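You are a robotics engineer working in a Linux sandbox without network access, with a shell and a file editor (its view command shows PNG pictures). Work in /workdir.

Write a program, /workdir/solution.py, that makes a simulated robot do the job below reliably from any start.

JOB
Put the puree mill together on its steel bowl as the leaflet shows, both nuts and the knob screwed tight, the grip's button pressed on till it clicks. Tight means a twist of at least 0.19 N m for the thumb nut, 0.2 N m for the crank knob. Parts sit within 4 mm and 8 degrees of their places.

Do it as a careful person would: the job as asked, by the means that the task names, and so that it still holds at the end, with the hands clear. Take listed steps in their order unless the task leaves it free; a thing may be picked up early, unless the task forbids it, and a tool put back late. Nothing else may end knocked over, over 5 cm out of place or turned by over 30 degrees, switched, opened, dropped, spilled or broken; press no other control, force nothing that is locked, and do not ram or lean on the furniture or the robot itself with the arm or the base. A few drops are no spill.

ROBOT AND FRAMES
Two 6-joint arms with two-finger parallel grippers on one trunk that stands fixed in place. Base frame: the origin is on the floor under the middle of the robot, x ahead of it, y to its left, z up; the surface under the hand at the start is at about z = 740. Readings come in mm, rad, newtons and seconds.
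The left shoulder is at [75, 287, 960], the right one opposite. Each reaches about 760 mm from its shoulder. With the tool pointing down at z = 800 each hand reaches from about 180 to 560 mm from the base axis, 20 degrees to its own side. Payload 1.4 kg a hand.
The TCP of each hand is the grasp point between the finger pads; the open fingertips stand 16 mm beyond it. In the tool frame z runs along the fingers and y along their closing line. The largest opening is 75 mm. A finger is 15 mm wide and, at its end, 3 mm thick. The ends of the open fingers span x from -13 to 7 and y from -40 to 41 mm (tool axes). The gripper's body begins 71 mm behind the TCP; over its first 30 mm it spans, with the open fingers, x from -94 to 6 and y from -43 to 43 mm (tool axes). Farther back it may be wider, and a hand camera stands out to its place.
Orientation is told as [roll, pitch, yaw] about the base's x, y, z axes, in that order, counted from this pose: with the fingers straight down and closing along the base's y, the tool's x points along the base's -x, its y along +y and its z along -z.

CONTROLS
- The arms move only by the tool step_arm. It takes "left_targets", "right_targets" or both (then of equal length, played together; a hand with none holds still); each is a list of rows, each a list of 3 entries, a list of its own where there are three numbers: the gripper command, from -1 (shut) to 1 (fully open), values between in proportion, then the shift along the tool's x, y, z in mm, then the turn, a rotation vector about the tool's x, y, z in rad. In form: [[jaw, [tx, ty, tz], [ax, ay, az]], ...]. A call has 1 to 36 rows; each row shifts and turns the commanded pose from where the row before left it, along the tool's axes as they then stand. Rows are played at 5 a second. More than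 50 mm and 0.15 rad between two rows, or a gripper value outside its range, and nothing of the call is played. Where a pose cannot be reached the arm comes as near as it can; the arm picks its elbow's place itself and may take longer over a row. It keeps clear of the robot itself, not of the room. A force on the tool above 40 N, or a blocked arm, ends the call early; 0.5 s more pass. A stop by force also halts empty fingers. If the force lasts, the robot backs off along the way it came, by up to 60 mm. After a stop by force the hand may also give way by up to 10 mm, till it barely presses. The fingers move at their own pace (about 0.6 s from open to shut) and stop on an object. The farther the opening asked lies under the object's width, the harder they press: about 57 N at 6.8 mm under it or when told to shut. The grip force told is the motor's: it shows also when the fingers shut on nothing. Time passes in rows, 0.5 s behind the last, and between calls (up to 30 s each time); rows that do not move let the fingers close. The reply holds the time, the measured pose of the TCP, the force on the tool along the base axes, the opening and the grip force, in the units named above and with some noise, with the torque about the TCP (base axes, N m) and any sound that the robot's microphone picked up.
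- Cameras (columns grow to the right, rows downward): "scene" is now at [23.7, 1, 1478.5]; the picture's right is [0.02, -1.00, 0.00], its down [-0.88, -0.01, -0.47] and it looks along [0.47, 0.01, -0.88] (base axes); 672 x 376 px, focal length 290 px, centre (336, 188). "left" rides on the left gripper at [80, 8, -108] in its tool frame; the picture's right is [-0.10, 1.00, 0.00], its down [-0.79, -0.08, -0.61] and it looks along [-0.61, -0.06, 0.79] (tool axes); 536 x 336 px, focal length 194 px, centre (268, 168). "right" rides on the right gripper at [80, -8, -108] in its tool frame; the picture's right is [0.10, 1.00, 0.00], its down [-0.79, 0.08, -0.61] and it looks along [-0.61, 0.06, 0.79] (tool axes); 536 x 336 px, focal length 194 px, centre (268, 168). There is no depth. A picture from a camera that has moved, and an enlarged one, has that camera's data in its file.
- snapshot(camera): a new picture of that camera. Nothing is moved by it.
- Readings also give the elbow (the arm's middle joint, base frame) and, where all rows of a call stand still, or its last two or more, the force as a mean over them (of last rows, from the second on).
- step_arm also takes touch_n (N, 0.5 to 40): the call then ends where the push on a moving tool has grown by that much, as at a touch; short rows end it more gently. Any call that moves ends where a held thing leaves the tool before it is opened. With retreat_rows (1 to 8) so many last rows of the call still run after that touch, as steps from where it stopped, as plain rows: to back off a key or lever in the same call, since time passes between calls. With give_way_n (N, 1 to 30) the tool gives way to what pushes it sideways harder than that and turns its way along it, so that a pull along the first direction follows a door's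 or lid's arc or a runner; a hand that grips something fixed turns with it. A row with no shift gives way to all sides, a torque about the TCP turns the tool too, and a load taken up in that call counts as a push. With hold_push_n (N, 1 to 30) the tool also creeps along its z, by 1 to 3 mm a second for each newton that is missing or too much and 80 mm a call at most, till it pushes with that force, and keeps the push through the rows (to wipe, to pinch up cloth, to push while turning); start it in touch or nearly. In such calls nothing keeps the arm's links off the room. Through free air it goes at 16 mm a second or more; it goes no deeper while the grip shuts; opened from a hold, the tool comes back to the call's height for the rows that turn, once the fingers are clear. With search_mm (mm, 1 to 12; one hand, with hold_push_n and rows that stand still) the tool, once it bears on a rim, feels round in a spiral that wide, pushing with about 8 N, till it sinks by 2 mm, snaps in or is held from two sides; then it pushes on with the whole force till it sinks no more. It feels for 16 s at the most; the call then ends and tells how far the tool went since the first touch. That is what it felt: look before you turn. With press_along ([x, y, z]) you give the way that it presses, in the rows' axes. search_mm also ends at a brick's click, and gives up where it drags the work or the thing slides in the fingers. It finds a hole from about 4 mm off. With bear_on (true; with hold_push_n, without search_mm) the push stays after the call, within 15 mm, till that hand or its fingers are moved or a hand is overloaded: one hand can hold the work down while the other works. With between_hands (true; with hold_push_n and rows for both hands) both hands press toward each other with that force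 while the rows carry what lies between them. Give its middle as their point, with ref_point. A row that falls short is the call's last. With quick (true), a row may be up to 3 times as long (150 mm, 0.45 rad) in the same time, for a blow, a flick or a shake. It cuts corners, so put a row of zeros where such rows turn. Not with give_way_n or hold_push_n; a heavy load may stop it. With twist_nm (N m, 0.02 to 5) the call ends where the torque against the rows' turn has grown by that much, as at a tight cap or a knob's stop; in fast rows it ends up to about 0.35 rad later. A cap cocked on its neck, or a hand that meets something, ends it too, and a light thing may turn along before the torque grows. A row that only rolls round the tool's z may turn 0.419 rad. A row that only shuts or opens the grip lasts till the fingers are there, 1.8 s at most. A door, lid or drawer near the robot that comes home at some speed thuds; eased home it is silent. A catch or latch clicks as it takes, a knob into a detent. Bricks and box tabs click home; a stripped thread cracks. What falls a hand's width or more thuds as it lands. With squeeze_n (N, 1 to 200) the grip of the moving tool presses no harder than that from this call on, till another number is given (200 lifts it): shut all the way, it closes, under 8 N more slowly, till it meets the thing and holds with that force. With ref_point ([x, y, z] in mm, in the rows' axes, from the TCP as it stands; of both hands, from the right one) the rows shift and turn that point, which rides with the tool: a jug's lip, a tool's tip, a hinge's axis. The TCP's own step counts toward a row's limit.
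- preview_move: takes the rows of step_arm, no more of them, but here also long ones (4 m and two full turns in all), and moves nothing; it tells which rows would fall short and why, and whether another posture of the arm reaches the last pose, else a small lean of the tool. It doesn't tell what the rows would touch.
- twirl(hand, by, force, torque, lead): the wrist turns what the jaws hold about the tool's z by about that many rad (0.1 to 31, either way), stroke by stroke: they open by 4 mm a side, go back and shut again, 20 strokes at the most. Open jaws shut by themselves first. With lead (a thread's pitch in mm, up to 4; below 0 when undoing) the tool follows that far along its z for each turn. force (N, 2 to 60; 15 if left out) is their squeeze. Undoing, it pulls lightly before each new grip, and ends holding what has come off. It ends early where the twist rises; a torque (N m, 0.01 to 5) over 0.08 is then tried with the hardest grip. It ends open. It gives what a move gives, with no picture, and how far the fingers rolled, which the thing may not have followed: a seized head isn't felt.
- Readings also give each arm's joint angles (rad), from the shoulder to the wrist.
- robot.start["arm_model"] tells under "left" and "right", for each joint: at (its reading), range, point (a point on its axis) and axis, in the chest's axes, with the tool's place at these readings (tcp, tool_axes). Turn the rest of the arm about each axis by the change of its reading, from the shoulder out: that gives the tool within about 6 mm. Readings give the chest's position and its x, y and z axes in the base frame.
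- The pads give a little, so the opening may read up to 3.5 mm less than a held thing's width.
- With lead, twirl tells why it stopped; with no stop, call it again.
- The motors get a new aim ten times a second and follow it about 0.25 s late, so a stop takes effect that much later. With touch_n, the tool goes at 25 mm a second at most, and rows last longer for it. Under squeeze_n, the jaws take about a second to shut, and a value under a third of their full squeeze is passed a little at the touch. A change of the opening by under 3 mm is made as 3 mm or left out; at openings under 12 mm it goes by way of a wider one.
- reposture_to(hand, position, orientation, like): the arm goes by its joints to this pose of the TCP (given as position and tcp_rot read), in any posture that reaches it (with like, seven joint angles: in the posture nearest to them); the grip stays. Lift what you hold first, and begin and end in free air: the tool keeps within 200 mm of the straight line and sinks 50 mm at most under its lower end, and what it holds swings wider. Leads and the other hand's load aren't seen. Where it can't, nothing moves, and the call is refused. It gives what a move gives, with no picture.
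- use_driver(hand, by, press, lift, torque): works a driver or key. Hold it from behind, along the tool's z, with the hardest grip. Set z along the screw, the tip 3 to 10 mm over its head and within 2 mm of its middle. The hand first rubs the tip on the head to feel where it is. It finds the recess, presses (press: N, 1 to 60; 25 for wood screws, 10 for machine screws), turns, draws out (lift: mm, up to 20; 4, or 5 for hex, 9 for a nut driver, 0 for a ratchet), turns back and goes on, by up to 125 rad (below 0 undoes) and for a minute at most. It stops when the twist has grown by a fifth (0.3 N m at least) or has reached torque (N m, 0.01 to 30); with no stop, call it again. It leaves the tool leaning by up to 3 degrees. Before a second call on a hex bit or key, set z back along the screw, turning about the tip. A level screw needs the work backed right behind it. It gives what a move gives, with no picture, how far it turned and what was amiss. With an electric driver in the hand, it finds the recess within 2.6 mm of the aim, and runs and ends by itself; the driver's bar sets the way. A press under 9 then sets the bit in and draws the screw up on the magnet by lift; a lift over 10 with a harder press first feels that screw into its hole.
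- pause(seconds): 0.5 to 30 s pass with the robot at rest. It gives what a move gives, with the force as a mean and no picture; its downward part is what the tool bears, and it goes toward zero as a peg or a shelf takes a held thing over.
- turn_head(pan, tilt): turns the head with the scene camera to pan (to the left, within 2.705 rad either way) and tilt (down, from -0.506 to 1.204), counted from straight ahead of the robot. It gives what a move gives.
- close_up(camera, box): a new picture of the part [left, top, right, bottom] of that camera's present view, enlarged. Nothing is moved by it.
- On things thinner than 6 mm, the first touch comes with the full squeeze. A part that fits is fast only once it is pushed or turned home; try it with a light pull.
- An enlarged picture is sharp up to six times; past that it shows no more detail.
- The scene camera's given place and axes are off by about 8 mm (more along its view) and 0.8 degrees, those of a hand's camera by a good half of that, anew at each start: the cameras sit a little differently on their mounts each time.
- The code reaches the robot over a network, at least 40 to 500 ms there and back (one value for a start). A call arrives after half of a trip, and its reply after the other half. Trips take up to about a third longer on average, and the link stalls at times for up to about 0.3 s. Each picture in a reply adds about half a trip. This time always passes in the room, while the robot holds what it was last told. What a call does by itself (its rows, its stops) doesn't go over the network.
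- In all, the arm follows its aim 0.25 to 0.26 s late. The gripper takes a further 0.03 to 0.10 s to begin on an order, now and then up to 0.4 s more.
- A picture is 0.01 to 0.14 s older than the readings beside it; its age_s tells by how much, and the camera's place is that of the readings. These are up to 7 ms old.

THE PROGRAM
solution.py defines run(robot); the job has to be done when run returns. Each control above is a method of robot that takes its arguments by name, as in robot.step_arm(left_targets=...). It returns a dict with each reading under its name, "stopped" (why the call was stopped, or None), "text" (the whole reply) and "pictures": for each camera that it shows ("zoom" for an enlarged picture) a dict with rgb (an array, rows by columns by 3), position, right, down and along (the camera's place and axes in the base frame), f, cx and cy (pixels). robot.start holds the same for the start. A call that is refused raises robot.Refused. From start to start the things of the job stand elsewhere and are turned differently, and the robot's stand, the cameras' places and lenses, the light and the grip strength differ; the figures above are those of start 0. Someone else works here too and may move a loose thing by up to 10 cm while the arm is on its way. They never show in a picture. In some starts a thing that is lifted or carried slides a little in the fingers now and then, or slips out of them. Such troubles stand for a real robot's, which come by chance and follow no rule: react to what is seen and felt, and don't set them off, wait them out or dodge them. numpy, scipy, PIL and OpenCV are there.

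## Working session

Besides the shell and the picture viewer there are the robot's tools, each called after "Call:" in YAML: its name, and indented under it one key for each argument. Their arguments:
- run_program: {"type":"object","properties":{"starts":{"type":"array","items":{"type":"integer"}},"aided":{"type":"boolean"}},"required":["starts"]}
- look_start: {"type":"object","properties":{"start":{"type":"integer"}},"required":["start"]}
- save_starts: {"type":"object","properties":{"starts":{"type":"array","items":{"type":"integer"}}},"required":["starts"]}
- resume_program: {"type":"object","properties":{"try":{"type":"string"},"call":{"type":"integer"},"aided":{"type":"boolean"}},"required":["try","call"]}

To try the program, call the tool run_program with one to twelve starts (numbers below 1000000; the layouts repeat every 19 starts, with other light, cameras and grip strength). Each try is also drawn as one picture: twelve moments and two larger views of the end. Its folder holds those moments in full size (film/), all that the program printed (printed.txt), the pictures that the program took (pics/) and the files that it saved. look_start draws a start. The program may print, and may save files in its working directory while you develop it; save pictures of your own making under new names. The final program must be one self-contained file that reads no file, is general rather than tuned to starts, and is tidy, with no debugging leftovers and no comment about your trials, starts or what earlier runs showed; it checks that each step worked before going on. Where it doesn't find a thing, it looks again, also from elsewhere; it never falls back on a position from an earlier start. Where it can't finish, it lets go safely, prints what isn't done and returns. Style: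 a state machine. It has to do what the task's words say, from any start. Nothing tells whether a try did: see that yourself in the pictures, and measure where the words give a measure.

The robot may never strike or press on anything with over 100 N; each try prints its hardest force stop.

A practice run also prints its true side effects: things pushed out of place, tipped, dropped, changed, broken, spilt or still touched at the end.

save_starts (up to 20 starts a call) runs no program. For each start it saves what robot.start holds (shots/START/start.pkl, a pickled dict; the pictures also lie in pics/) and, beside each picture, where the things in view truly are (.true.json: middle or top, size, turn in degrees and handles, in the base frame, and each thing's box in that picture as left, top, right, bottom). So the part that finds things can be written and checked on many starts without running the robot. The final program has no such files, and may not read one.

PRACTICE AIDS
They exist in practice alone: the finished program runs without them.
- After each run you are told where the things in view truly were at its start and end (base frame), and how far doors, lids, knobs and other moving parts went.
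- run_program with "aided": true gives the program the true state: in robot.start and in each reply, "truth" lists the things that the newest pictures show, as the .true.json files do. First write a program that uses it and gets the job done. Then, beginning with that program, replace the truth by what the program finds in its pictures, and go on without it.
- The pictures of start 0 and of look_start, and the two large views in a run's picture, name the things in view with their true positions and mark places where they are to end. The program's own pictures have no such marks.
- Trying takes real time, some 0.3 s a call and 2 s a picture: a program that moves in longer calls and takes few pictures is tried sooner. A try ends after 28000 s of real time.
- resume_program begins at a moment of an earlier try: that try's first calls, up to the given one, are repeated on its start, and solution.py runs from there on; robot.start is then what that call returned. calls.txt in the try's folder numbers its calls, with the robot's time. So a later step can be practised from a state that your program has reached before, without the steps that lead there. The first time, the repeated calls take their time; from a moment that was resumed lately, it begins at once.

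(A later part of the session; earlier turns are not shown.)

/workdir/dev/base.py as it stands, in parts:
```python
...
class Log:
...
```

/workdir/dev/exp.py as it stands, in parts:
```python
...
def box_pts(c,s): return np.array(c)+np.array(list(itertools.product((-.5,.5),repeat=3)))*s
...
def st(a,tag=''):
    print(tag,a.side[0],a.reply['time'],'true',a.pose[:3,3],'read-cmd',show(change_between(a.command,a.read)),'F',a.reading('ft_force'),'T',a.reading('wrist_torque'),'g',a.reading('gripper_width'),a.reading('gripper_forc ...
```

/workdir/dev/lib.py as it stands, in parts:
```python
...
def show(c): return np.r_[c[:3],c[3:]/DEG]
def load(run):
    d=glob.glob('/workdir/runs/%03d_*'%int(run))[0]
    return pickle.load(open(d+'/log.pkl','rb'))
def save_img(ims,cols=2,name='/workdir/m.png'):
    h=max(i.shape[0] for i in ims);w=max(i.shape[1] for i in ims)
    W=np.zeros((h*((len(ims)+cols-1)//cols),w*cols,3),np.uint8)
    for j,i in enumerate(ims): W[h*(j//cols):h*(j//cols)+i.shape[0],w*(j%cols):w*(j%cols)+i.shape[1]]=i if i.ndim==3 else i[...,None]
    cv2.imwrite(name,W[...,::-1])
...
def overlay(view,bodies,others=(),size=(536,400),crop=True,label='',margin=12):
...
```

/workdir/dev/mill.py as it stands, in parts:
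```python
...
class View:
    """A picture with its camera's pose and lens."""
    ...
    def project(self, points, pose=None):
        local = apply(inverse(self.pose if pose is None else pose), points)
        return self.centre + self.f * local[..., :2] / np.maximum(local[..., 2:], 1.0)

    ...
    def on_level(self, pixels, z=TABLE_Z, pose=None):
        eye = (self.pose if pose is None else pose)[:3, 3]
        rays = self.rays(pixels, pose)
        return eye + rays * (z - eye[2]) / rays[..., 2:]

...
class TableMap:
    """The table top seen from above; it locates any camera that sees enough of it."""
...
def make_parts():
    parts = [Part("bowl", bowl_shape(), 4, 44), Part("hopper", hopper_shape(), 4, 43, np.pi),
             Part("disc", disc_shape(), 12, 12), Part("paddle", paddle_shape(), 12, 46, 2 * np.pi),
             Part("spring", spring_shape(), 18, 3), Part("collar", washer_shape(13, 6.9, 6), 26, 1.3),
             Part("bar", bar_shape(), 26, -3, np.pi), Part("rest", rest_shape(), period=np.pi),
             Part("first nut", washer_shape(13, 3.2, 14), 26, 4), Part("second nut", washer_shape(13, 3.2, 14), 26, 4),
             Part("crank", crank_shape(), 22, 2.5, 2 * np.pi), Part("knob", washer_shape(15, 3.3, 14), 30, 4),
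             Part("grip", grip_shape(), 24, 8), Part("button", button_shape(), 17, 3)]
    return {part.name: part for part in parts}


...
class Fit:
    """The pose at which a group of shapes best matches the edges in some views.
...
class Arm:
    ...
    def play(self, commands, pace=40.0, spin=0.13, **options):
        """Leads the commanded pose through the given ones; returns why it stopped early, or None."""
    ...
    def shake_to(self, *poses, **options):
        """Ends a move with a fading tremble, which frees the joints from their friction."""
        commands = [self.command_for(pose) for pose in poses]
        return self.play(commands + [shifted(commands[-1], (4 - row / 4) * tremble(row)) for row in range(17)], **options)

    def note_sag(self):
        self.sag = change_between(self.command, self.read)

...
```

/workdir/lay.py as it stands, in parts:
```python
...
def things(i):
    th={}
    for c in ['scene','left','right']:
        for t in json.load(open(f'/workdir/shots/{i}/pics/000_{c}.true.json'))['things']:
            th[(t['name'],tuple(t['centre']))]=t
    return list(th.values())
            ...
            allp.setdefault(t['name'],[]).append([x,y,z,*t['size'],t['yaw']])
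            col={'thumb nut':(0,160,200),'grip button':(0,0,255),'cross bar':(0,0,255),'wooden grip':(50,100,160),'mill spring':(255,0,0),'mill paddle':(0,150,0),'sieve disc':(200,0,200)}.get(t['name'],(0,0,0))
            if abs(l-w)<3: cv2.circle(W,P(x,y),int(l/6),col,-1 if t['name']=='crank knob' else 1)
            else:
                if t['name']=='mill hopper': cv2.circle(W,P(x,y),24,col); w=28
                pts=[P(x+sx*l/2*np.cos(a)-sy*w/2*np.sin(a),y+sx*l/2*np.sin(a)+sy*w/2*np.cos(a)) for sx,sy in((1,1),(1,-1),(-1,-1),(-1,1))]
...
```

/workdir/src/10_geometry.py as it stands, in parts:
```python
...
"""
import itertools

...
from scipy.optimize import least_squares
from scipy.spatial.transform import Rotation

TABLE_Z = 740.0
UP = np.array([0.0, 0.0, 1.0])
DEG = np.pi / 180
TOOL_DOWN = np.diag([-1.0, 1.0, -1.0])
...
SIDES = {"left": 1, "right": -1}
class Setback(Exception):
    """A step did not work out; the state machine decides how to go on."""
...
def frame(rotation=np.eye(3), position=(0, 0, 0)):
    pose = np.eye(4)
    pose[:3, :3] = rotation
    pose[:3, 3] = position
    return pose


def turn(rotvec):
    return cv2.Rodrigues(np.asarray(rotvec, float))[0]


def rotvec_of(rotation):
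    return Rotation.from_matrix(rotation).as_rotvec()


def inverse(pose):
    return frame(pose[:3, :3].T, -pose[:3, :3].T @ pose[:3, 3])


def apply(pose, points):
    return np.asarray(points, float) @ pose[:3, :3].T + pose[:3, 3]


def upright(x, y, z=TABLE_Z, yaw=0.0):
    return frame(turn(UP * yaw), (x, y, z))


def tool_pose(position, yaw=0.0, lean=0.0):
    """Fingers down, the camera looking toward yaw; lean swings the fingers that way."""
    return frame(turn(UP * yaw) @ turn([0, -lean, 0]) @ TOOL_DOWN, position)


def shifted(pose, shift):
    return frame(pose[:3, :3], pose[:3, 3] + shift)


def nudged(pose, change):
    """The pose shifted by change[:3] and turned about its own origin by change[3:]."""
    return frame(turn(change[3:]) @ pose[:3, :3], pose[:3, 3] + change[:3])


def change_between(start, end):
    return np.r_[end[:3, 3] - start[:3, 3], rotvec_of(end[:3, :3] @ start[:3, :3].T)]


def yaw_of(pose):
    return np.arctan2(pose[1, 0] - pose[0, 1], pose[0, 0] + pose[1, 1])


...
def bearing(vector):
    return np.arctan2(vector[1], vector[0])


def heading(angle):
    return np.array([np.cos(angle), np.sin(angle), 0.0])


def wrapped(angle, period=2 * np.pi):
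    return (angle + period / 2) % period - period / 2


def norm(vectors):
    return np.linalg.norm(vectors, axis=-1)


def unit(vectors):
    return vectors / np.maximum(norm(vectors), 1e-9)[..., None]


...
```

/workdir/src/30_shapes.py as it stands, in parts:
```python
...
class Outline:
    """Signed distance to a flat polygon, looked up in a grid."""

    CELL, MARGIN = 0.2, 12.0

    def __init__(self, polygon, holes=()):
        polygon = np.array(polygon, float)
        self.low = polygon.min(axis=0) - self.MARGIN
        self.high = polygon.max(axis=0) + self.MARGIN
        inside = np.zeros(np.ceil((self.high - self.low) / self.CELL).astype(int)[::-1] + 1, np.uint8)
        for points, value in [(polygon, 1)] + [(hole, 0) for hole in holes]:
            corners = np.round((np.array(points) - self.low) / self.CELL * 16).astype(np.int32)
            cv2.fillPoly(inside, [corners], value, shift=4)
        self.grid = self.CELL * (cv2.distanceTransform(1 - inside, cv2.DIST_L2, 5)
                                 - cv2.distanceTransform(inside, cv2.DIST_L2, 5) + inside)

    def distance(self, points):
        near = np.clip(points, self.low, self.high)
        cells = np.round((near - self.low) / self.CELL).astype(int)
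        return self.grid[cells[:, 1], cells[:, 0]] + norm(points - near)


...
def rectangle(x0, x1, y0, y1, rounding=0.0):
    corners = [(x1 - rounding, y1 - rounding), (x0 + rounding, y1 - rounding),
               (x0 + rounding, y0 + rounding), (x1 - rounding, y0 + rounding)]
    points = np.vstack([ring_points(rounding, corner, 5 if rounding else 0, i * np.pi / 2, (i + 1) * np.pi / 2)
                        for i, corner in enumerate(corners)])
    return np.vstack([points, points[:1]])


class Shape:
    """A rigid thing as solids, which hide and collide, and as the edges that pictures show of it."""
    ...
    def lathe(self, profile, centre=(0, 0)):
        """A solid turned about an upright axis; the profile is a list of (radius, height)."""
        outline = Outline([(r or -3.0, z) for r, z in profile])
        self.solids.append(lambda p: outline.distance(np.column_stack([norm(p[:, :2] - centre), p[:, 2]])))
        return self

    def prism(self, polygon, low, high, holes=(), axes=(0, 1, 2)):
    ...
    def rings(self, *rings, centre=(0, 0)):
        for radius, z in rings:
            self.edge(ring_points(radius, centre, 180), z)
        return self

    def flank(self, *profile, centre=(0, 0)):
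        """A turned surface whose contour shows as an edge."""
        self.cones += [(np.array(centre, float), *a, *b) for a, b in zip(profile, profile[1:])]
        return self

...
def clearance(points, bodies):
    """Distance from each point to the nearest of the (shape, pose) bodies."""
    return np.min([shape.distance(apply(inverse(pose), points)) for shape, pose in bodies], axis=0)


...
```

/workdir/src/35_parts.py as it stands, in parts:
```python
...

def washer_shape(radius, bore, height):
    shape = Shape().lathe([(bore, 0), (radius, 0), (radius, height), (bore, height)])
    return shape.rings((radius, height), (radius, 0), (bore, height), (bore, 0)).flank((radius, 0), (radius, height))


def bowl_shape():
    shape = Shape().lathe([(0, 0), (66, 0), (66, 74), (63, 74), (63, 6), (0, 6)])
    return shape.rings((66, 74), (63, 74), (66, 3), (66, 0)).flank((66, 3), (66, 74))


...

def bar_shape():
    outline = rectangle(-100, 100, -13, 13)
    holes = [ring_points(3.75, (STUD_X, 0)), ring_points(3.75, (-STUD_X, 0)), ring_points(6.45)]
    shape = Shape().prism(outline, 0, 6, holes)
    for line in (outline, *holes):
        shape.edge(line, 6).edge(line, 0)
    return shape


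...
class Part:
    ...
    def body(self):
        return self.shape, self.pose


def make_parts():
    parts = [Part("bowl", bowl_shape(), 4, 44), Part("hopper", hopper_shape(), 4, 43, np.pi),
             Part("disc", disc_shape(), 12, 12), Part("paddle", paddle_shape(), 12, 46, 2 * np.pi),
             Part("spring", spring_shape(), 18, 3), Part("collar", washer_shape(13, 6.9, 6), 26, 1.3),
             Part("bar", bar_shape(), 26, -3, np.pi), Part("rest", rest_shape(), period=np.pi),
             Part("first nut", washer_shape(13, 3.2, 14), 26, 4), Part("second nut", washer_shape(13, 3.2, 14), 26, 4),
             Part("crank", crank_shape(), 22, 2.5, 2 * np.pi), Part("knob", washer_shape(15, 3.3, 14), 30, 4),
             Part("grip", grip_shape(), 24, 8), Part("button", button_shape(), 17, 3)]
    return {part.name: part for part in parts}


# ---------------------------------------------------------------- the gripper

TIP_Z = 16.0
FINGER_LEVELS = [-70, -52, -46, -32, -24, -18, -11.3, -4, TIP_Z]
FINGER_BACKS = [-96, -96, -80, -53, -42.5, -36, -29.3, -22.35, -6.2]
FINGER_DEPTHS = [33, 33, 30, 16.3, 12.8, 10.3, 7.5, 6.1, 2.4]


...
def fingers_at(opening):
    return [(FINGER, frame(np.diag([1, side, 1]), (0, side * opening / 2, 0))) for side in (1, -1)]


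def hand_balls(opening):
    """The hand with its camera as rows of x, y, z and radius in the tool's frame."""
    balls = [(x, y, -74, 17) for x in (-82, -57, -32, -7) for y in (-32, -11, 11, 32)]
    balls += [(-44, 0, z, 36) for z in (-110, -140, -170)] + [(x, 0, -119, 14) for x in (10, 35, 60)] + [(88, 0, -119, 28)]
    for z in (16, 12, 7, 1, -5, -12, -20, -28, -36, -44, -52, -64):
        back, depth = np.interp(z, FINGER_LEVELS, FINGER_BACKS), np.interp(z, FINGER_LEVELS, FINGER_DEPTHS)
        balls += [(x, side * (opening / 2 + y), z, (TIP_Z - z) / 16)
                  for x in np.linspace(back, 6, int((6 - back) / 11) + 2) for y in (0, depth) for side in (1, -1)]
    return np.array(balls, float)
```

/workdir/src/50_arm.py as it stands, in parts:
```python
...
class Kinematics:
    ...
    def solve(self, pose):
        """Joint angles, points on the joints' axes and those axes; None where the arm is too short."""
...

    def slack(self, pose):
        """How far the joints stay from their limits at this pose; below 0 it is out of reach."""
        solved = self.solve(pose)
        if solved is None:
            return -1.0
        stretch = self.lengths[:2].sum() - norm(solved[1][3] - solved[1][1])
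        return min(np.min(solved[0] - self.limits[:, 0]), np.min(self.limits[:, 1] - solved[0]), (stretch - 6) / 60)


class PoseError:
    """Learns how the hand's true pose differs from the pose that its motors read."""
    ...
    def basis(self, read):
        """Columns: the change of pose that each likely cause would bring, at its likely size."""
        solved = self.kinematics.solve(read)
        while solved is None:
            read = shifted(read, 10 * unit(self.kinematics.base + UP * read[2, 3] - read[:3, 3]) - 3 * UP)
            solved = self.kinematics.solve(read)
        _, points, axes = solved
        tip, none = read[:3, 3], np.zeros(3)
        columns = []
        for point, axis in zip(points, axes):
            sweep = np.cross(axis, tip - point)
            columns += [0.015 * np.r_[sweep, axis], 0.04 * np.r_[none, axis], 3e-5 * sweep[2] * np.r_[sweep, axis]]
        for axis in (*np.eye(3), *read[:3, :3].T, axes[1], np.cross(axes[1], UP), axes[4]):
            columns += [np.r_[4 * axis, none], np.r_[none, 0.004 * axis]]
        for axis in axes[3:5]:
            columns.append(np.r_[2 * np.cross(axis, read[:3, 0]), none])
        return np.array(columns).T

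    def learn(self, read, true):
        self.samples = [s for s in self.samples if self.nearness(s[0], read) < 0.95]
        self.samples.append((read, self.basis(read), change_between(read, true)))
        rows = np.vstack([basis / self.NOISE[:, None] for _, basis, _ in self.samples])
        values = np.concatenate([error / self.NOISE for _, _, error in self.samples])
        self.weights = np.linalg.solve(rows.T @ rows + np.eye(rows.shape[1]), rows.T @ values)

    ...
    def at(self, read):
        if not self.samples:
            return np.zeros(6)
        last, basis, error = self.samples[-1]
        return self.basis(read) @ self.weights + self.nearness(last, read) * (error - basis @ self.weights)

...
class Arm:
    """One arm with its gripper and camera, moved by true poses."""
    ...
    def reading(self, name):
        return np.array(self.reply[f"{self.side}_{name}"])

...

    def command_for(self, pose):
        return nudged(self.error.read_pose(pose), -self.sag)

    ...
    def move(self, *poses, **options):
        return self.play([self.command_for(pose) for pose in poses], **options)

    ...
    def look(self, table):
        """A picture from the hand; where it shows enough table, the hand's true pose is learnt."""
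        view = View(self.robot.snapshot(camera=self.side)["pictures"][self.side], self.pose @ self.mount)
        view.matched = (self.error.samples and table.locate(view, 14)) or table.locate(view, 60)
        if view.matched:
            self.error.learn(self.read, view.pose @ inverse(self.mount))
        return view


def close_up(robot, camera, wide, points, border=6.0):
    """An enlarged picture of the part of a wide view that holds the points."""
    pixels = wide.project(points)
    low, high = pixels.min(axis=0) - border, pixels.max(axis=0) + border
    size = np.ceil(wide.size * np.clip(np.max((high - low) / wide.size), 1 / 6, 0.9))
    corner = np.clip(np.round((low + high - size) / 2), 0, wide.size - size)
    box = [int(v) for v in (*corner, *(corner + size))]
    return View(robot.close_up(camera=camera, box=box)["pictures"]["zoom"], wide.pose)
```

View /workdir/m.png

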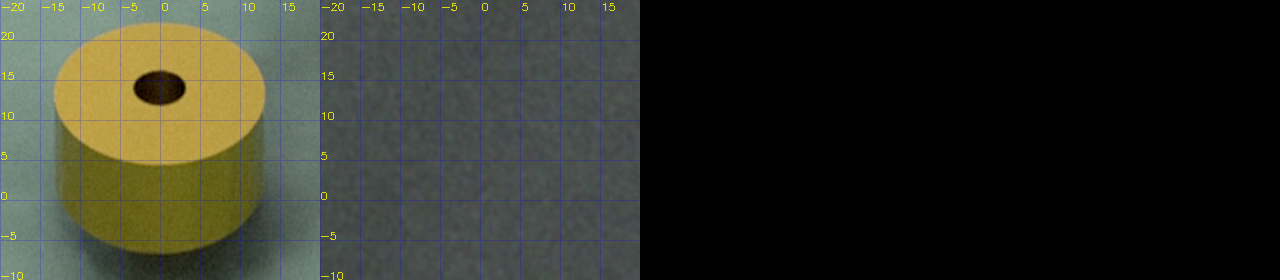

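```bash
cd /workdir && python3 - <<'E'
s=open('src/35_parts.py').read()
a=s.index('def washer_shape');b=s.index('def bowl_shape')
s=s[:a]+s[b:]
s=s.replace('''def bar_shape():''','''def collar_shape():
    shape = Shape().lathe([(6.6, 0), (13, 0), (13, 6), (7.4, 6), (6.6, 5.2)])
    return shape.rings((13, 6), (13, 0), (6.6, 5.2), (6.6, 0.8)).flank((13, 0), (13, 6))


def nut_shape(radius):
    shape = Shape().lathe([(3.25, 0), (8, 0), (8, 4), (radius, 4), (radius, 14), (3.25, 14)])
    return shape.rings((radius, 14), (radius, 4), (3.25, 14)).flank((radius, 4), (radius, 14))


def bar_shape():''')
s=s.replace("washer_shape(13, 6.9, 6)","collar_shape()").replace("washer_shape(13, 3.2, 14)","nut_shape(13)").replace("washer_shape(15, 3.3, 14)","nut_shape(15)")
s=s.replace('''        return self.shape, self.pose

''','''        return self.shape, self.pose

    def grasps(self, lean):
        """Poses of the tool, in the part's frame, in which the fingers can close on it."""
        tip = UP * (self.tip_z + 6 * np.sin(lean))
        to_tcp = frame(position=-TIP_Z * UP)
        if self.name in ("bar", "crank"):
            return [tool_pose(tip + (x, 0, 0), yaw, lean) @ to_tcp
                    for x in ((-24, 24) if self.name == "bar" else (10,)) for yaw in (0, np.pi)]
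        grasp = tool_pose(tip + (6 * np.sin(lean), 0, 0), 0, lean) @ to_tcp
        if self.name in ("bowl", "hopper"):
            radius, slant = (64.5, 0.0) if self.name == "bowl" else (70.2, 11 * DEG)
            depth = self.height - self.tip_z
            pad_middle = depth * (np.tan(39 * DEG - lean) - np.tan(lean)) / 2
            rim = frame(turn([slant, 0, 0]), (0, -radius, self.height))
            sides = [rim @ tool_pose(-pad_middle * heading(yaw) - depth * UP, yaw, lean) @ to_tcp for yaw in (0, np.pi)]
            return [upright(0, 0, 0, yaw) @ grasp for yaw in np.arange(24) * 15 * DEG for grasp in sides
                    if self.name == "bowl" or abs(np.cos(yaw)) > 0.6]
        return [upright(0, 0, 0, yaw) @ grasp for yaw in np.arange(24) * 15 * DEG]

''')
open('src/35_parts.py','w').write(s)

s=open('src/50_arm.py').read()
s=s.replace('''    def slack(self, pose):''','''    def within_reach(self, pose, slack=-0.5):
        """The pose, drawn in toward the shoulder as far as it has to be."""
        for _ in range(40):
            if self.slack(pose) > slack:
                break
            pose = shifted(pose, 10 * unit((self.base - pose[:3, 3]) * (1, 1, 0)))
        return pose

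    def to_polar(self, pose):
        """The pose as numbers that can be blended without winding the wrist up."""
        offset, level = pose[:3, 3] - self.base, pose[:3, :3] @ TOOL_DOWN
        return np.r_[norm(offset[:2]), bearing(offset), offset[2], wrapped(yaw_of(level) - bearing(offset)),
                     rotvec_of(turn(-UP * yaw_of(level)) @ level)]

    def from_polar(self, polar):
        radius, azimuth, z, roll, *tilt = polar
        return frame(turn(UP * (azimuth + roll)) @ turn(tilt) @ TOOL_DOWN, self.base + radius * heading(azimuth) + z * UP)

    def sweep(self, start, end):
        """Poses about 20 mm apart on an arc round the shoulder."""
        first, last = self.to_polar(start), self.to_polar(end)
        count = int(norm((last - first) * (1, max(first[0], last[0]), 1, 120, 120, 120, 0)) / 20) + 1
        return [self.from_polar(polar) for polar in np.linspace(first, last, count + 1)[1:]]

    def balls(self, pose):
        """The wrist and the forearm as rows of x, y, z and radius."""
        solved = self.solve(pose)
        if solved is None:
            return np.array([[*apply(pose, self.wrist_in_tool), 90]])
        (_, _, elbow, knuckle, wrist, _), axes = solved[1:]
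        outward = axes[4] * np.sign(axes[4] @ (np.cross(axes[1], UP) + UP))
        centres = [*np.linspace(elbow, knuckle, 6), wrist, wrist + 55 * outward]
        return np.column_stack([centres, np.full(len(centres), 45)])

    def slack(self, pose):''')
s=s.replace('''        solved = self.kinematics.solve(read)
        while solved is None:
            read = shifted(read, 10 * unit(self.kinematics.base + UP * read[2, 3] - read[:3, 3]) - 3 * UP)
            solved = self.kinematics.solve(read)
        _, points, axes = solved
        tip, none = read[:3, 3], np.zeros(3)
        columns = []
        for point, axis in zip(points, axes):
            sweep = np.cross(axis, tip - point)
''','''        solved = self.kinematics.solve(read)
        while solved is None:
            read = shifted(read, 10 * unit(self.kinematics.base + UP * read[2, 3] - read[:3, 3]) - 3 * UP)
            solved = self.kinematics.solve(read)
        _, points, axes = solved
        none, columns = np.zeros(3), []
        for sweep, axis in zip(np.cross(axes, read[:3, 3] - points), axes):
''')
s=s.replace('''    def command_for(self, pose):''','''    def balls(self, pose, opening):
        hand = hand_balls(round(opening))
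        return np.vstack([np.column_stack([apply(pose, hand[:, :3]), hand[:, 3]]), self.kinematics.balls(pose)])

    def slack(self, pose):
        return self.kinematics.slack(nudged(pose, -self.error.at(pose)))

    def command_for(self, pose):''')
open('src/50_arm.py','w').write(s)
s=open('src/35_parts.py').read()
s=s.replace("def hand_balls","@functools.lru_cache(maxsize=None)\ndef hand_balls")
open('src/35_parts.py','w').write(s)
s=open('src/10_geometry.py').read()
s=s.replace("import itertools","import functools\nimport itertools")
open('src/10_geometry.py','w').write(s)
E
cat > src/60_bench.py <<'E'

# ---------------------------------------------------------------- the bench: what is where, and how to get there

class Bench:
    """The robot's picture of the table and the things on it."""

    def __init__(self, robot):
        self.robot = robot
        self.arms = [Arm(robot, side) for side in SIDES]
        self.parts = make_parts()
        self.fixtures = [(Shape().prism(rectangle(-20, 165, -420, 420), 600, 895), np.eye(4))]
        self.scene = self.tiles = self.table = None

    def other(self, arm):
        return self.arms[arm is self.arms[0]]

    def standing(self, *left_out):
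        carried = [arm.held for arm in self.arms]
        return [part for part in self.parts.values() if part.pose is not None and part not in (*left_out, *carried)]

    # ------------------------------------------------------------ calibration

    def take_tiles(self):
        self.tiles = [close_up(self.robot, "scene", self.scene,
                               [(x + dx, y + dy, TABLE_Z) for dx in (0, 300) for dy in (0, 460)], border=2)
                      for x in (150, 450) for y in (-690, -230, 230)]

    def map_table(self):
        """Maps the table from the scene camera and levels that map by pictures from the hands."""
        for arm in self.arms:
            arm.move(tool_pose((260, 400 * SIDES[arm.side], 1000)), park_pose(arm))
        self.robot.turn_head(pan=0.0, tilt=1.05)
        self.scene = View(self.robot.snapshot(camera="scene")["pictures"]["scene"])
        self.take_tiles()
        self.table = TableMap(self.tiles)
        sights = []
        for arm in self.arms:
            for y, yaw, arm.opening in ((420, 10 * DEG, 50), (200, -20 * DEG, 25)):
                arm.move(tool_pose((380, y * SIDES[arm.side], 930), yaw * SIDES[arm.side]))
                view = arm.look(self.table)
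                arm.find_fingers(view)
                if view.matched:
                    sights.append((arm, arm.read, view, self.scene.project(view.matched[1])))
            arm.move(tool_pose((260, 400 * SIDES[arm.side], 1000)))

        def misses(x):
            scene_pose = nudged(self.scene.pose, np.r_[0, 0, 0, x[:2], 0])
            return np.concatenate([(view.project(self.scene.on_level(pixels, pose=scene_pose), nudged(view.pose, change))
                                    - view.matched[0]).ravel()
                                   for (_, _, view, pixels), change in zip(sights, x[2:].reshape(-1, 6))])

        x = least_squares(misses, np.zeros(2 + 6 * len(sights)), x_scale="jac").x
        for (_, _, view, _), change in zip(sights, x[2:].reshape(-1, 6)):
            view.pose = nudged(view.pose, change)
        self.set_cameras(nudged(self.scene.pose, np.r_[0, 0, 0, x[:2], 0]), sights)
        return sights

    def set_cameras(self, scene_pose, sights):
        for view in (self.scene, *self.tiles):
            view.pose = scene_pose
        self.table = TableMap(self.tiles)
        for arm in self.arms:
            arm.error = PoseError(arm.kinematics)
        for arm, read, view, _ in sights:
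            arm.error.learn(read, view.pose @ inverse(arm.mount))

    def scale_map(self, sights):
        """Sets the map's scale by the sizes of the large parts."""
        heights, weights = [], []
        for name in ("hopper", "bar", "disc", "bowl"):
            part = self.parts[name]
            view = close_up(self.robot, "scene", self.scene, apply(part.pose, part.shape.points))
            fit = self.fit(part, [view], (8, 8, 15, 0, 0, 0.03), tolerance=1.5)
            heights.append(fit.change[2])
            weights.append(1 / (fit.covariance[2, 2] + 0.2))
        weights = np.array(weights) * (np.abs(heights - np.median(heights)) < 2.5) + 1e-6
        foot = np.r_[self.scene.pose[:2, 3], TABLE_Z]
        shrink = np.average(heights, weights=weights) / (self.scene.pose[2, 3] - TABLE_Z)
        trace("scale", np.array(heights), weights)
        for thing in (self.scene, *(view for _, _, view, _ in sights), *self.standing()):
            thing.pose = shifted(thing.pose, shrink * (foot - thing.pose[:3, 3]))
        self.set_cameras(self.scene.pose, sights)

    # ------------------------------------------------------------ measuring

    def in_the_way(self, *left_out):
        bodies = [part.body for part in self.standing(*left_out)]
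        for arm in self.arms:
            bodies += arm.bodies
            if arm.held and arm.held not in left_out:
                bodies.append((arm.held.shape, arm.pose @ arm.hold))
        return bodies

    def fit(self, part, views, spread, **options):
        spread = np.multiply(spread, (1, 1, 1, 1, 1, part.period > 0))
        return Fit([(part.shape, np.eye(4))], part.pose, views, spread, others=self.in_the_way(part), **options)

    def fit_held(self, arm, views, slide=3.0, **options):
        """Measures how the held part lies between the fingers."""
        pads = frame(position=(0, 0, 10))
        fit = Fit([(arm.held.shape, inverse(pads) @ arm.hold)], arm.pose @ pads, views,
                  (slide, 0.7, slide, 0.012, 0.03 * slide, 0.012), others=self.in_the_way(arm.held), **options)
        fit.hold = inverse(arm.pose) @ fit.pose @ inverse(pads) @ arm.hold
        return fit

    # ------------------------------------------------------------ room and routes

    def room(self, balls, parts):
        """The least gap between the balls and the parts or the fixtures."""
        centres, radii = balls[:, :3], balls[:, 3]
        gap = min(40.0, np.min(clearance(centres, self.fixtures) - radii))
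        for part in parts:
            near = norm(centres - part.pose[:3, 3]) - radii < np.hypot(part.radius, part.height) + gap
            if near.any():
                gap = min(gap, np.min(clearance(centres[near], [part.body]) - radii[near]))
        return gap

    def room_on_the_way(self, arm, pose):
        balls = arm.balls(pose, max(arm.opening, arm.reading("gripper_width")))
        if arm.held:
            points = apply(pose @ arm.hold, arm.held.shape.points[::4])
            balls = np.vstack([balls, np.column_stack([points, np.full(len(points), arm.held.radius / 8)])])
        other = self.other(arm)
        others = other.balls(other.read, other.opening)
        apart = np.min(cdist(balls[:, :3], others[:, :3]) - balls[:, 3:] - others[:, 3])
        return min(self.room(balls, self.standing()), apart - 15, np.min(balls[:, 2] - balls[:, 3]) - TABLE_Z)

    def route(self, arm, goal):
        """Poses that lead up, over and down to the goal with room to spare, or None."""
        start, kinematics = arm.pose, arm.kinematics
        ends = [(pose[:3, 3], self.room_on_the_way(arm, pose) - 1) for pose in (start, goal)]
        for rise, draw_in in itertools.product(range(0, 300, 35), (0, 90, 180)):
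            level = max(start[2, 3], goal[2, 3]) + rise
            corners = [start]
            for pose, back in ((start, 0), (start, draw_in), (goal, draw_in), (goal, 0)):
                polar = kinematics.to_polar(pose)
                polar[0], polar[2] = max(polar[0] - back, min(polar[0], 240)), level
                corners.append(arm.within_reach(kinematics.from_polar(polar)))
            poses = [pose for a, b in zip(corners, [*corners[1:], goal]) if not np.allclose(a, b)
                     for pose in kinematics.sweep(a, b)]
            needs = [min(18, *(room + 0.3 * max(norm(pose[:2, 3] - end[:2]) - 5, 0) - 10 * (room > 13) for end, room in ends))
                     for pose in poses]
            if all(self.room_on_the_way(arm, pose) > need for pose, need in zip(poses, needs)) \
                    and all(arm.slack(pose) > -0.02 for pose in poses):
                return poses or [goal]
        return None

    def travel(self, arm, goal, shake=False):
        poses = self.route(arm, goal)
        if poses is None and norm(self.other(arm).pose[:3, 3] - park_pose(self.other(arm))[:3, 3]) > 50:
            self.park(self.other(arm))
            poses = self.route(arm, goal)
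        if poses is None:
            raise Setback(f"the {arm.side} arm finds no free way")
        stopped = (arm.shake_to if shake else arm.move)(*poses[::-2][::-1], pace=45)
        if stopped:
            raise Setback(f"the {arm.side} arm was stopped on its way: {stopped}")

    def park(self, arm):
        poses = self.route(arm, park_pose(arm))
        if poses is None or arm.move(*poses[::-2][::-1], pace=45):
            raise Setback(f"the {arm.side} arm cannot get out of the way")


def park_pose(arm):
    return tool_pose((120, 530 * SIDES[arm.side], 1000), 70 * DEG * SIDES[arm.side])


def trace(*words):
    print(*words)


E
python3 - <<'E'
s=open('/workdir/src/50_arm.py').read()
a=s.index('    def within_reach');b=s.index('    def to_polar')
s=s[:a]+s[b:]
s=s.replace('''    def command_for(self, pose):''','''    def within_reach(self, pose):
        """The pose, drawn in toward the shoulder as far as it has to be."""
        inward = unit((self.kinematics.base - pose[:3, 3]) * (1, 1, 0))
        poses = (shifted(pose, back * inward) for back in range(0, 300, 15))
        return next((nearer for nearer in poses if self.slack(nearer) > 0.02), pose)

    def command_for(self, pose):''')
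s=s.replace('''        return view


def close_up''','''        return view

    def find_fingers(self, wide):
        """Corrects the camera's place on the hand by where it sees the fingers."""
        fingers = fingers_at(self.reading("gripper_width"))
        spread = (6, 6, 6, 0.003, 0.003, 0.003)
        rough = Fit(fingers, wide.pose @ inverse(self.mount), [wide], spread, reach=15, tolerance=2)
        tips = np.vstack([apply(rough.pose @ place, shape.points[shape.points[:, 2] > -15]) for shape, place in fingers])
        fine = Fit(fingers, rough.pose, [close_up(self.robot, self.side, wide, tips), wide], spread)
        trace("fingers", self.side, change_between(self.mount, inverse(fine.pose) @ wide.pose), fine.score)
        if fine.score > 0.6:
            self.mount = inverse(fine.pose) @ wide.pose


def close_up''')
open('/workdir/src/50_arm.py','w').write(s)
s=open('/workdir/src/10_geometry.py').read()
s=s.replace("from scipy.spatial.transform","from scipy.spatial.distance import cdist\nfrom scipy.spatial.transform")
open('/workdir/src/10_geometry.py','w').write(s)
s=open('/workdir/src/30_shapes.py').read()
s=s.replace('''    CELL, MARGIN = 0.2, 12.0
''','''    MARGIN = 12.0
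''').replace("        inside = np.zeros(np.ceil","        self.cell = max(0.2, np.max(self.high - self.low) / 1200)\n        inside = np.zeros(np.ceil").replace("self.CELL","self.cell")
open('/workdir/src/30_shapes.py','w').write(s)
E
```

```text
(no output)
```

```bash
cd /workdir && df -h . | tail -1 && head -12 runs/005_start0/calls.txt | cut -c1-200 && cat > dev/exp2.py <<'E'
from lib import *
from exp import P,box_pts,extra,st
import io
NAMES={'mill bowl':'bowl','mill hopper':'hopper','sieve disc':'disc','mill paddle':'paddle','mill spring':'spring','thrust collar':'collar','cross bar':'bar','mill crank':'crank','wooden grip':'grip','thumb nut':'first nut','crank knob':'knob','grip button':'button','bar rest':'rest'}
FITS=[]
_init=Fit.__init__
def _logged(self,shapes,guess,views,spread,**k):
    _init(self,shapes,guess,views,spread,**k); FITS.append((self,k))
Fit.__init__=_logged
def shape_ids(bench):
    d={p.name:p.shape for p in bench.parts.values()};d.update(finger=mill.FINGER,palm=mill.PALM)
    return d
def dump(obj,bench,name):
    ids={id(v):k for k,v in shape_ids(bench).items()};ids[id(bench.robot)]='robot';ids[id(bench.fixtures)]='fixtures'
    class Pk(pickle.Pickler):
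        def persistent_id(s,o): return ids.get(id(o))
    with open(name,'wb') as f: Pk(f).dump(obj)
def undump(name,robot=None):
    start=pickle.load(open('/workdir/shots/0/start.pkl','rb'))
    b=Bench(types.SimpleNamespace(start=start));d=shape_ids(b);d.update(robot=robot,fixtures=b.fixtures)
    class Up(pickle.Unpickler):
        def persistent_load(s,i): return d[i]
    for k,v in d.items():
        if isinstance(v,Shape): v.name=k
    return Up(open(name,'rb')).load()
def ncalls(robot): return robot.base+sum(e[0] not in('note','start') for e in robot.log)
def checkpoint(bench,tag):
    n=ncalls(bench.robot);dump((n,bench),bench,f'ck_{tag}.pkl');print('== checkpoint',tag,'call',n)
def restore(robot,run,tag):
    robot.base,bench=undump(glob.glob('/workdir/runs/%03d_*'%run)[0]+f'/ck_{tag}.pkl',robot);return bench
def from_truth(bench,i):
    sys.path.insert(0,'/workdir');from lay import things
    for t in things(i):
        if t['name'] not in NAMES: continue
        p=bench.parts[NAMES[t['name']]]
        if p.pose is not None: p=bench.parts['second nut']
        p.pose=upright(*t['centre'][:2],t['foot_top_z'][0],t['yaw']*DEG)@frame(position=(-25*(p.name=='crank'),0,0))
    for p in bench.parts.values():
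        vs=sorted(bench.tiles,key=lambda v:np.abs(v.project(p.pose[:3,3])/v.size-.5).max())[:1]
        p.pose=bench.fit(p,vs,(8,8,0,0,0,.05),reach=15).pose
def truth(r,*names):
    return [(t['name'],t['centre'],t['yaw'],t['tilt'],t['foot_top_z']) for t in r.get('truth',[]) if NAMES.get(t['name']) in names]
def last_truth(robot,*names):
    for e in robot.log[::-1]:
        if e[2] and truth(e[2],*names): return truth(e[2],*names)
def runner(go):
    def run(robot):
        robot=Log(robot);robot.base=0;box=[]
        try: go(robot,box)
        finally:
            if box: dump((robot.log,FITS),box[0],'log2.pkl')
    return run
def fit_sheet(run,sel,size=(400,300),cols=4):
    log,F=undump(glob.glob('/workdir/runs/%03d_*'%run)[0]+'/log2.pkl')
    ims=[]
    for i in sel:
        if i>=len(F): break
        f=F[i][0]
        for v in f.views: ims.append(overlay(v,[(s,f.pose@p) for s,p in f.shapes],f.others,size=size,label=f'{i} {f.shapes[0][0].name} {f.score:.2f}',margin=25))
    save_img(ims,cols)
def zoom(bench,arm,wide,pts): return close_up(bench.robot,arm.side,wide,pts)
def pts(part,pose=None): return apply(part.pose if pose is None else pose,part.shape.points)
def err(arm,goal): return show(change_between(goal,arm.pose))
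def settle(bench,arm,goal,tol=.6,n=3,tag=''):
    for i in range(n):
        arm.shake_to(goal);arm.note_sag();v=arm.look(bench.table);e=err(arm,goal)
        print('  settle',tag,e,'sag',show(arm.sag),bool(v.matched) and len(v.matched[0]))
        if norm(e[:2])<tol and abs(e[2])<1.5*tol and norm(e[3:])<tol: break
    return v
def watch_pose(arm,point,dist=280,elev=27*DEG,lean=35*DEG):
    yaw=bearing(point-arm.kinematics.base);T=tool_pose((0,0,0),yaw,lean)
    eye=point+dist*(UP*np.sin(elev)-heading(yaw)*np.cos(elev))
    return shifted(T,eye-apply(T,arm.mount[:3,3]))
def choose(bench,arm,part,seats,leans=(0,),rollmax=9):
    best=None;others=bench.standing(part)
    for lean in leans:
        for g in part.grasps(lean*DEG):
            T=part.pose@g
            if min(arm.slack(T),arm.slack(shifted(T,40*UP)))<.05: continue
            r=bench.room(arm.balls(T,part.width+14),others)
            if r<2: continue
            sc=min(r,12)-2*abs(arm.kinematics.to_polar(T)[3])-lean/5
            if seats is None: cand=[(sc,g,None)]
            else: cand=[(sc+min(8,bench.room(arm.balls(s@g,part.width+8),others))-4*abs(arm.kinematics.to_polar(s@g)[3]),g,s) for s in seats if arm.slack(shifted(s@g,50*UP))>.05]
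            for c in cand:
                if best is None or c[0]>best[0]: best=c
    print('choose',part.name,round(best[0],1),arm.kinematics.to_polar(part.pose@best[1]))
    return best[1:]
def pick(bench,arm,part,g,lift=30):
    arm.opening=part.width+(22 if part.width<10 else 14)
    up=part.height-part.tip_z+15
    bench.travel(arm,arm.within_reach(shifted(part.pose@g,up*UP)))
    v=arm.look(bench.table);z=zoom(bench,arm,v,pts(part))
    f=bench.fit(part,[z],(4,4,0,0,0,.05),reach=8);print('pick',part.name,'fit',len(FITS)-1,show(f.change),round(f.score,2));part.pose=f.pose
    settle(bench,arm,part.pose@g,1.,2,'grasp')
    arm.opening=0;arm.play([arm.command]*3);st(arm,'  closed')
    arm.held,arm.hold=part,inverse(g)
    arm.shake_to(shifted(part.pose@g,lift*UP),pace=10);arm.note_sag();st(arm,'  lifted')
def face(arm,seat,roll=0):
    T=seat@inverse(arm.hold);best=None
    return min((seat@upright(0,0,0,a) for a in np.arange(72)*5*DEG),key=lambda s:abs(arm.kinematics.to_polar(s@inverse(arm.hold))[3]-roll))
def release(bench,arm,seat,up,by=10):
    part=arm.held;arm.opening=part.width+by;arm.play([arm.command]*2);st(arm,'  opened')
    arm.held=None;part.pose=seat;arm.sag[:]=0
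    arm.play([shifted(arm.read,up*UP)],pace=15)
def hover(bench,arm,seat,height,host,spot,half=22):
    part=arm.held;o=bench.other(arm)
    bench.travel(arm,shifted(seat@inverse(arm.hold),height*UP),shake=True);arm.note_sag()
    o.opening=75;bench.travel(o,watch_pose(o,np.r_[bench.parts['bowl'].pose[:2,3],890]))
    box=np.vstack([pts(part,arm.pose@arm.hold),box_pts(spot,half)])
    vs=[zoom(bench,a,a.look(bench.table),box) for a in(arm,o)]
    for sub in([0],[1],[0,1]):
        f=bench.fit_held(arm,[vs[i] for i in sub],reach=5);print('  held',sub,len(FITS)-1,show(f.change),round(f.score,2),f.seen)
        if len(sub)<2: FITS.pop()
    arm.hold=f.hold
    for sub in([0],[1],[0,1]):
        f=bench.fit(host,[vs[i] for i in sub],(2,2,1 if len(sub)>1 else 0,.002,.002,.01));print('  host',sub,len(FITS)-1,f.pose[:3,3]-host.pose[:3,3],f.change[3:]/DEG,round(f.score,2),f.seen)
        if len(sub)<2: FITS.pop()
    seat=f.pose@inverse(host.pose)@seat;host.pose=f.pose
    return seat
def verify(bench,arm,part,ref):
    vs=[zoom(bench,a,a.look(bench.table),pts(part)) for a in(arm,bench.other(arm))]
    f=bench.fit(part,vs,(3,3,3,.03,.03,.05),reach=6,tolerance=2);part.pose=f.pose
    print('verify',part.name,len(FITS)-1,show(f.change),round(f.score,2),'at',f.pose[:3,3],'rel',show(change_between(ref,f.pose)),last_truth(bench.robot,part.name.replace('second','first')))
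def sink(arm,goal,amp=2.5,step=1.,**k):
    a=arm.command;b=arm.command_for(goal);c=change_between(a,b);n=int(norm(c[:3])/step)+1
    return arm.play([shifted(nudged(a,c*(i+1)/n),amp*heading(1.5*i)) for i in range(n)]+[b],**k)
E
cat > solution.py <<'E'
import sys; sys.path.insert(0,'/workdir/dev')
from exp2 import *
def go(robot,box):
    b=Bench(robot);box.append(b);L,R=b.arms;p=b.parts
    sights=b.map_table();from_truth(b,0);b.scale_map(sights)
    checkpoint(b,'map')
    part=p['bowl'];S=upright(355,10)
    g,_=choose(b,R,part,None);pick(b,R,part,g,45)
    seat=face(R,S);T=seat@g
    b.travel(R,shifted(T,20*UP));settle(b,R,shifted(T,20*UP),1.5,2)
    R.move(T,pace=4);st(R,'down');R.sag[:]=0;R.move(T,pace=3);st(R,'unload')
    release(b,R,seat,50,20);L.opening=75;b.travel(L,watch_pose(L,np.r_[355,10,890.]));verify(b,R,part,seat)
    checkpoint(b,'bowl')
    S=upright(*part.pose[:2,3])
    R.opening=75;b.travel(R,watch_pose(R,np.r_[355,10,890.]))
    part=p['hopper'];g,seat=choose(b,L,part,[S@upright(0,0,60,a*DEG) for a in(-90,90)]);pick(b,L,part,g)
    seat=hover(b,L,seat,35,p['bowl'],S[:3,3]+60*UP,120);T=seat@inverse(L.hold)
    settle(b,L,shifted(T,20*UP),1,2);L.move(T,pace=4);st(L,'down');L.sag[:]=0;L.move(shifted(T,-3*UP),pace=3);st(L,'unload');print(err(L,T))
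    release(b,L,seat,50,20);verify(b,L,part,seat)
    checkpoint(b,'hopper')
    L.opening=75;b.travel(L,watch_pose(L,np.r_[355,10,890.]))
    part=p['disc'];g,_=choose(b,R,part,None,(0,12));pick(b,R,part,g)
    seat=face(R,p['hopper'].pose@upright(0,0,3.1))
    seat=hover(b,R,seat,85,p['hopper'],S[:3,3]+120*UP,130);T=seat@inverse(R.hold)
    settle(b,R,shifted(T,25*UP),1,2);sink(R,shifted(T,-8*UP),step=1.5);st(R,'down');print(err(R,T))
    release(b,R,seat,70);verify(b,R,part,seat)
    checkpoint(b,'disc')
run=runner(go)
E
```

```text
/dev/vda        252G  1.7G   80G   3% /
1 4.4 s step_arm
2 8.6 s step_arm
3 9.7 s turn_head
4 9.8 s snapshot
5 10.0 s close_up
6 10.1 s close_up
7 10.3 s close_up
8 10.5 s close_up
9 10.6 s close_up
10 10.8 s close_up
11 14.0 s step_arm
12 14.1 s snapshot
```

Call:
run_program:
  starts: [0]
  aided: true

```text
start 0: the program crashed; ended at 54 s after 37 calls; force stops 0; side effects: mill bowl is still touched; picture: runs/006_start0/film.png
truly, at the start (base frame, mm): mill bowl middle [409.0, 15.0, 777.0], turned -110.0 degrees; mill hopper middle [498.0, 348.0, 782.0], turned -159.0 degrees; sieve disc middle [540.0, -158.0, 757.0], turned 81.0 degrees; mill paddle middle [549.0, -321.0, 788.0], turned -41.0 degrees; mill spring middle [216.0, -21.0, 747.0], turned 135.0 degrees; thrust collar middle [404.0, -171.0, 743.0], turned 120.0 degrees; cross bar middle [261.0, 206.0, 757.0], turned -125.0 degrees; mill crank middle [310.0, -121.0, 767.0], turned -83.0 degrees; wooden grip middle [220.0, -223.0, 757.0], turned -119.0 degrees; thumb nut middle [387.0, 147.0, 747.0], turned -9.0 degrees; thumb nut middle [514.0, 171.0, 747.0], turned -157.0 degrees; crank knob middle [233.0, -377.0, 747.0], turned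 168.0 degrees; grip button middle [325.0, -198.0, 747.0], turned -38.0 degrees; bar rest middle [261.0, 206.0, 747.0], turned -125.0 degrees
truly, at the end (base frame, mm): mill bowl middle [401.0, 18.0, 806.0], turned -110.0 degrees; mill hopper middle [498.0, 348.0, 782.0], turned -159.0 degrees; sieve disc middle [540.0, -158.0, 757.0], turned 81.0 degrees; mill paddle middle [549.0, -321.0, 788.0], turned -41.0 degrees; mill spring middle [216.0, -21.0, 747.0], turned 135.0 degrees; thrust collar middle [404.0, -171.0, 743.0], turned 120.0 degrees; cross bar middle [261.0, 206.0, 757.0], turned -125.0 degrees; mill crank middle [310.0, -121.0, 767.0], turned -83.0 degrees; wooden grip middle [220.0, -223.0, 757.0], turned -119.0 degrees; thumb nut middle [387.0, 147.0, 747.0], turned -9.0 degrees; thumb nut middle [514.0, 171.0, 747.0], turned -157.0 degrees; crank knob middle [233.0, -377.0, 747.0], turned 168.0 degrees; grip button middle [325.0, -198.0, 747.0], turned -38.0 degrees; bar rest middle [261.0, 206.0, 747.0], turned -125.0 degrees; leaflet middle [749.0, 81.0, 873.0], turned -92.0 degrees
fingers left [-5.92  3.7   0.34 -0.   -0.01 -0.  ] 0.8839142857403695
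fingers left [-0.5  -0.47  1.52 -0.   -0.   -0.  ] 0.8568535785506047
fingers right [-0.75 -0.81  6.21  0.   -0.    0.  ] 0.8914930585732311
fingers right [-0.57  0.02  1.2  -0.   -0.    0.  ] 0.9053204875078465
scale [5.16 4.62 4.41 4.58] [3.4  1.88 1.2  2.74]
== checkpoint map call 28
choose bowl 11.8 [449.94   0.87 800.     0.09  -0.    -0.     0.  ]
pick bowl fit 26 [ 0.29 -0.99 -0.   -0.   -0.   -0.  ] 0.6
  settle grasp [-0.22 -2.12  0.66 -0.38 -0.08  0.03] sag [-0.24  0.12  0.33 -0.06 -0.08  0.19] 209
  settle grasp [-0.1  -0.84 -0.6  -0.22 -0.06  0.07] sag [-0.06 -0.92 -0.51 -0.36 -0.14  0.24] 192
  closed r 49.0 true [349.92  42.88 799.12] read-cmd [ 0.54 -1.02 -0.81 -0.17 -0.26  0.29] F [1.  2.  0.5] T [ 0.07  0.14 -0.02] g 5.6 57.5
  lifted r 54.0 true [344.56  44.3  830.56] read-cmd [ -4.9   -0.33 -14.88  -0.28   1.86  -0.01] F [-1.8 -2.2 -4.7] T [ 0.07  0.21 -0.02] g 5.6 56.7
Traceback (most recent call last):
  File "/workdir/dev/exp2.py", line 49, in run
    try: go(robot,box)
         ~~^^^^^^^^^^^
  File "solution.py", line 10, in go
    b.travel(R,shifted(T,20*UP));settle(b,R,shifted(T,20*UP),1.5,2)
    ~~~~~~~~^^^^^^^^^^^^^^^^^^^^
  File "/workdir/dev/mill.py", line 1104, in travel
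    poses = self.route(arm, goal)
  File "/workdir/dev/mill.py", line 1086, in route
    ends = [(pose[:3, 3], self.room_on_the_way(arm, pose) - 1) for pose in (start, goal)]
                          ~~~~~~~~~~~~~~~~~~~~^^^^^^^^^^^
  File "/workdir/dev/mill.py", line 1074, in room_on_the_way
    balls = arm.balls(pose, max(arm.opening, arm.reading("gripper_width")))
  File "/workdir/dev/mill.py", line 875, in balls
    hand = hand_balls(round(opening))
                      ~~~~~^^^^^^^^^
TypeError: type numpy.ndarray doesn't define __round__ method
```

```bash
cd /workdir && sed -i 's/hand_balls(round(opening))/hand_balls(int(np.ceil(opening)))/' src/50_arm.py && sed -i 's/for y, yaw, arm.opening in ((420, 10 \* DEG, 50), (200, -20 \* DEG, 25)):/for y, yaw in ((420, 10 * DEG), (200, -20 * DEG)):/' src/60_bench.py
```

```text
(no output)
```

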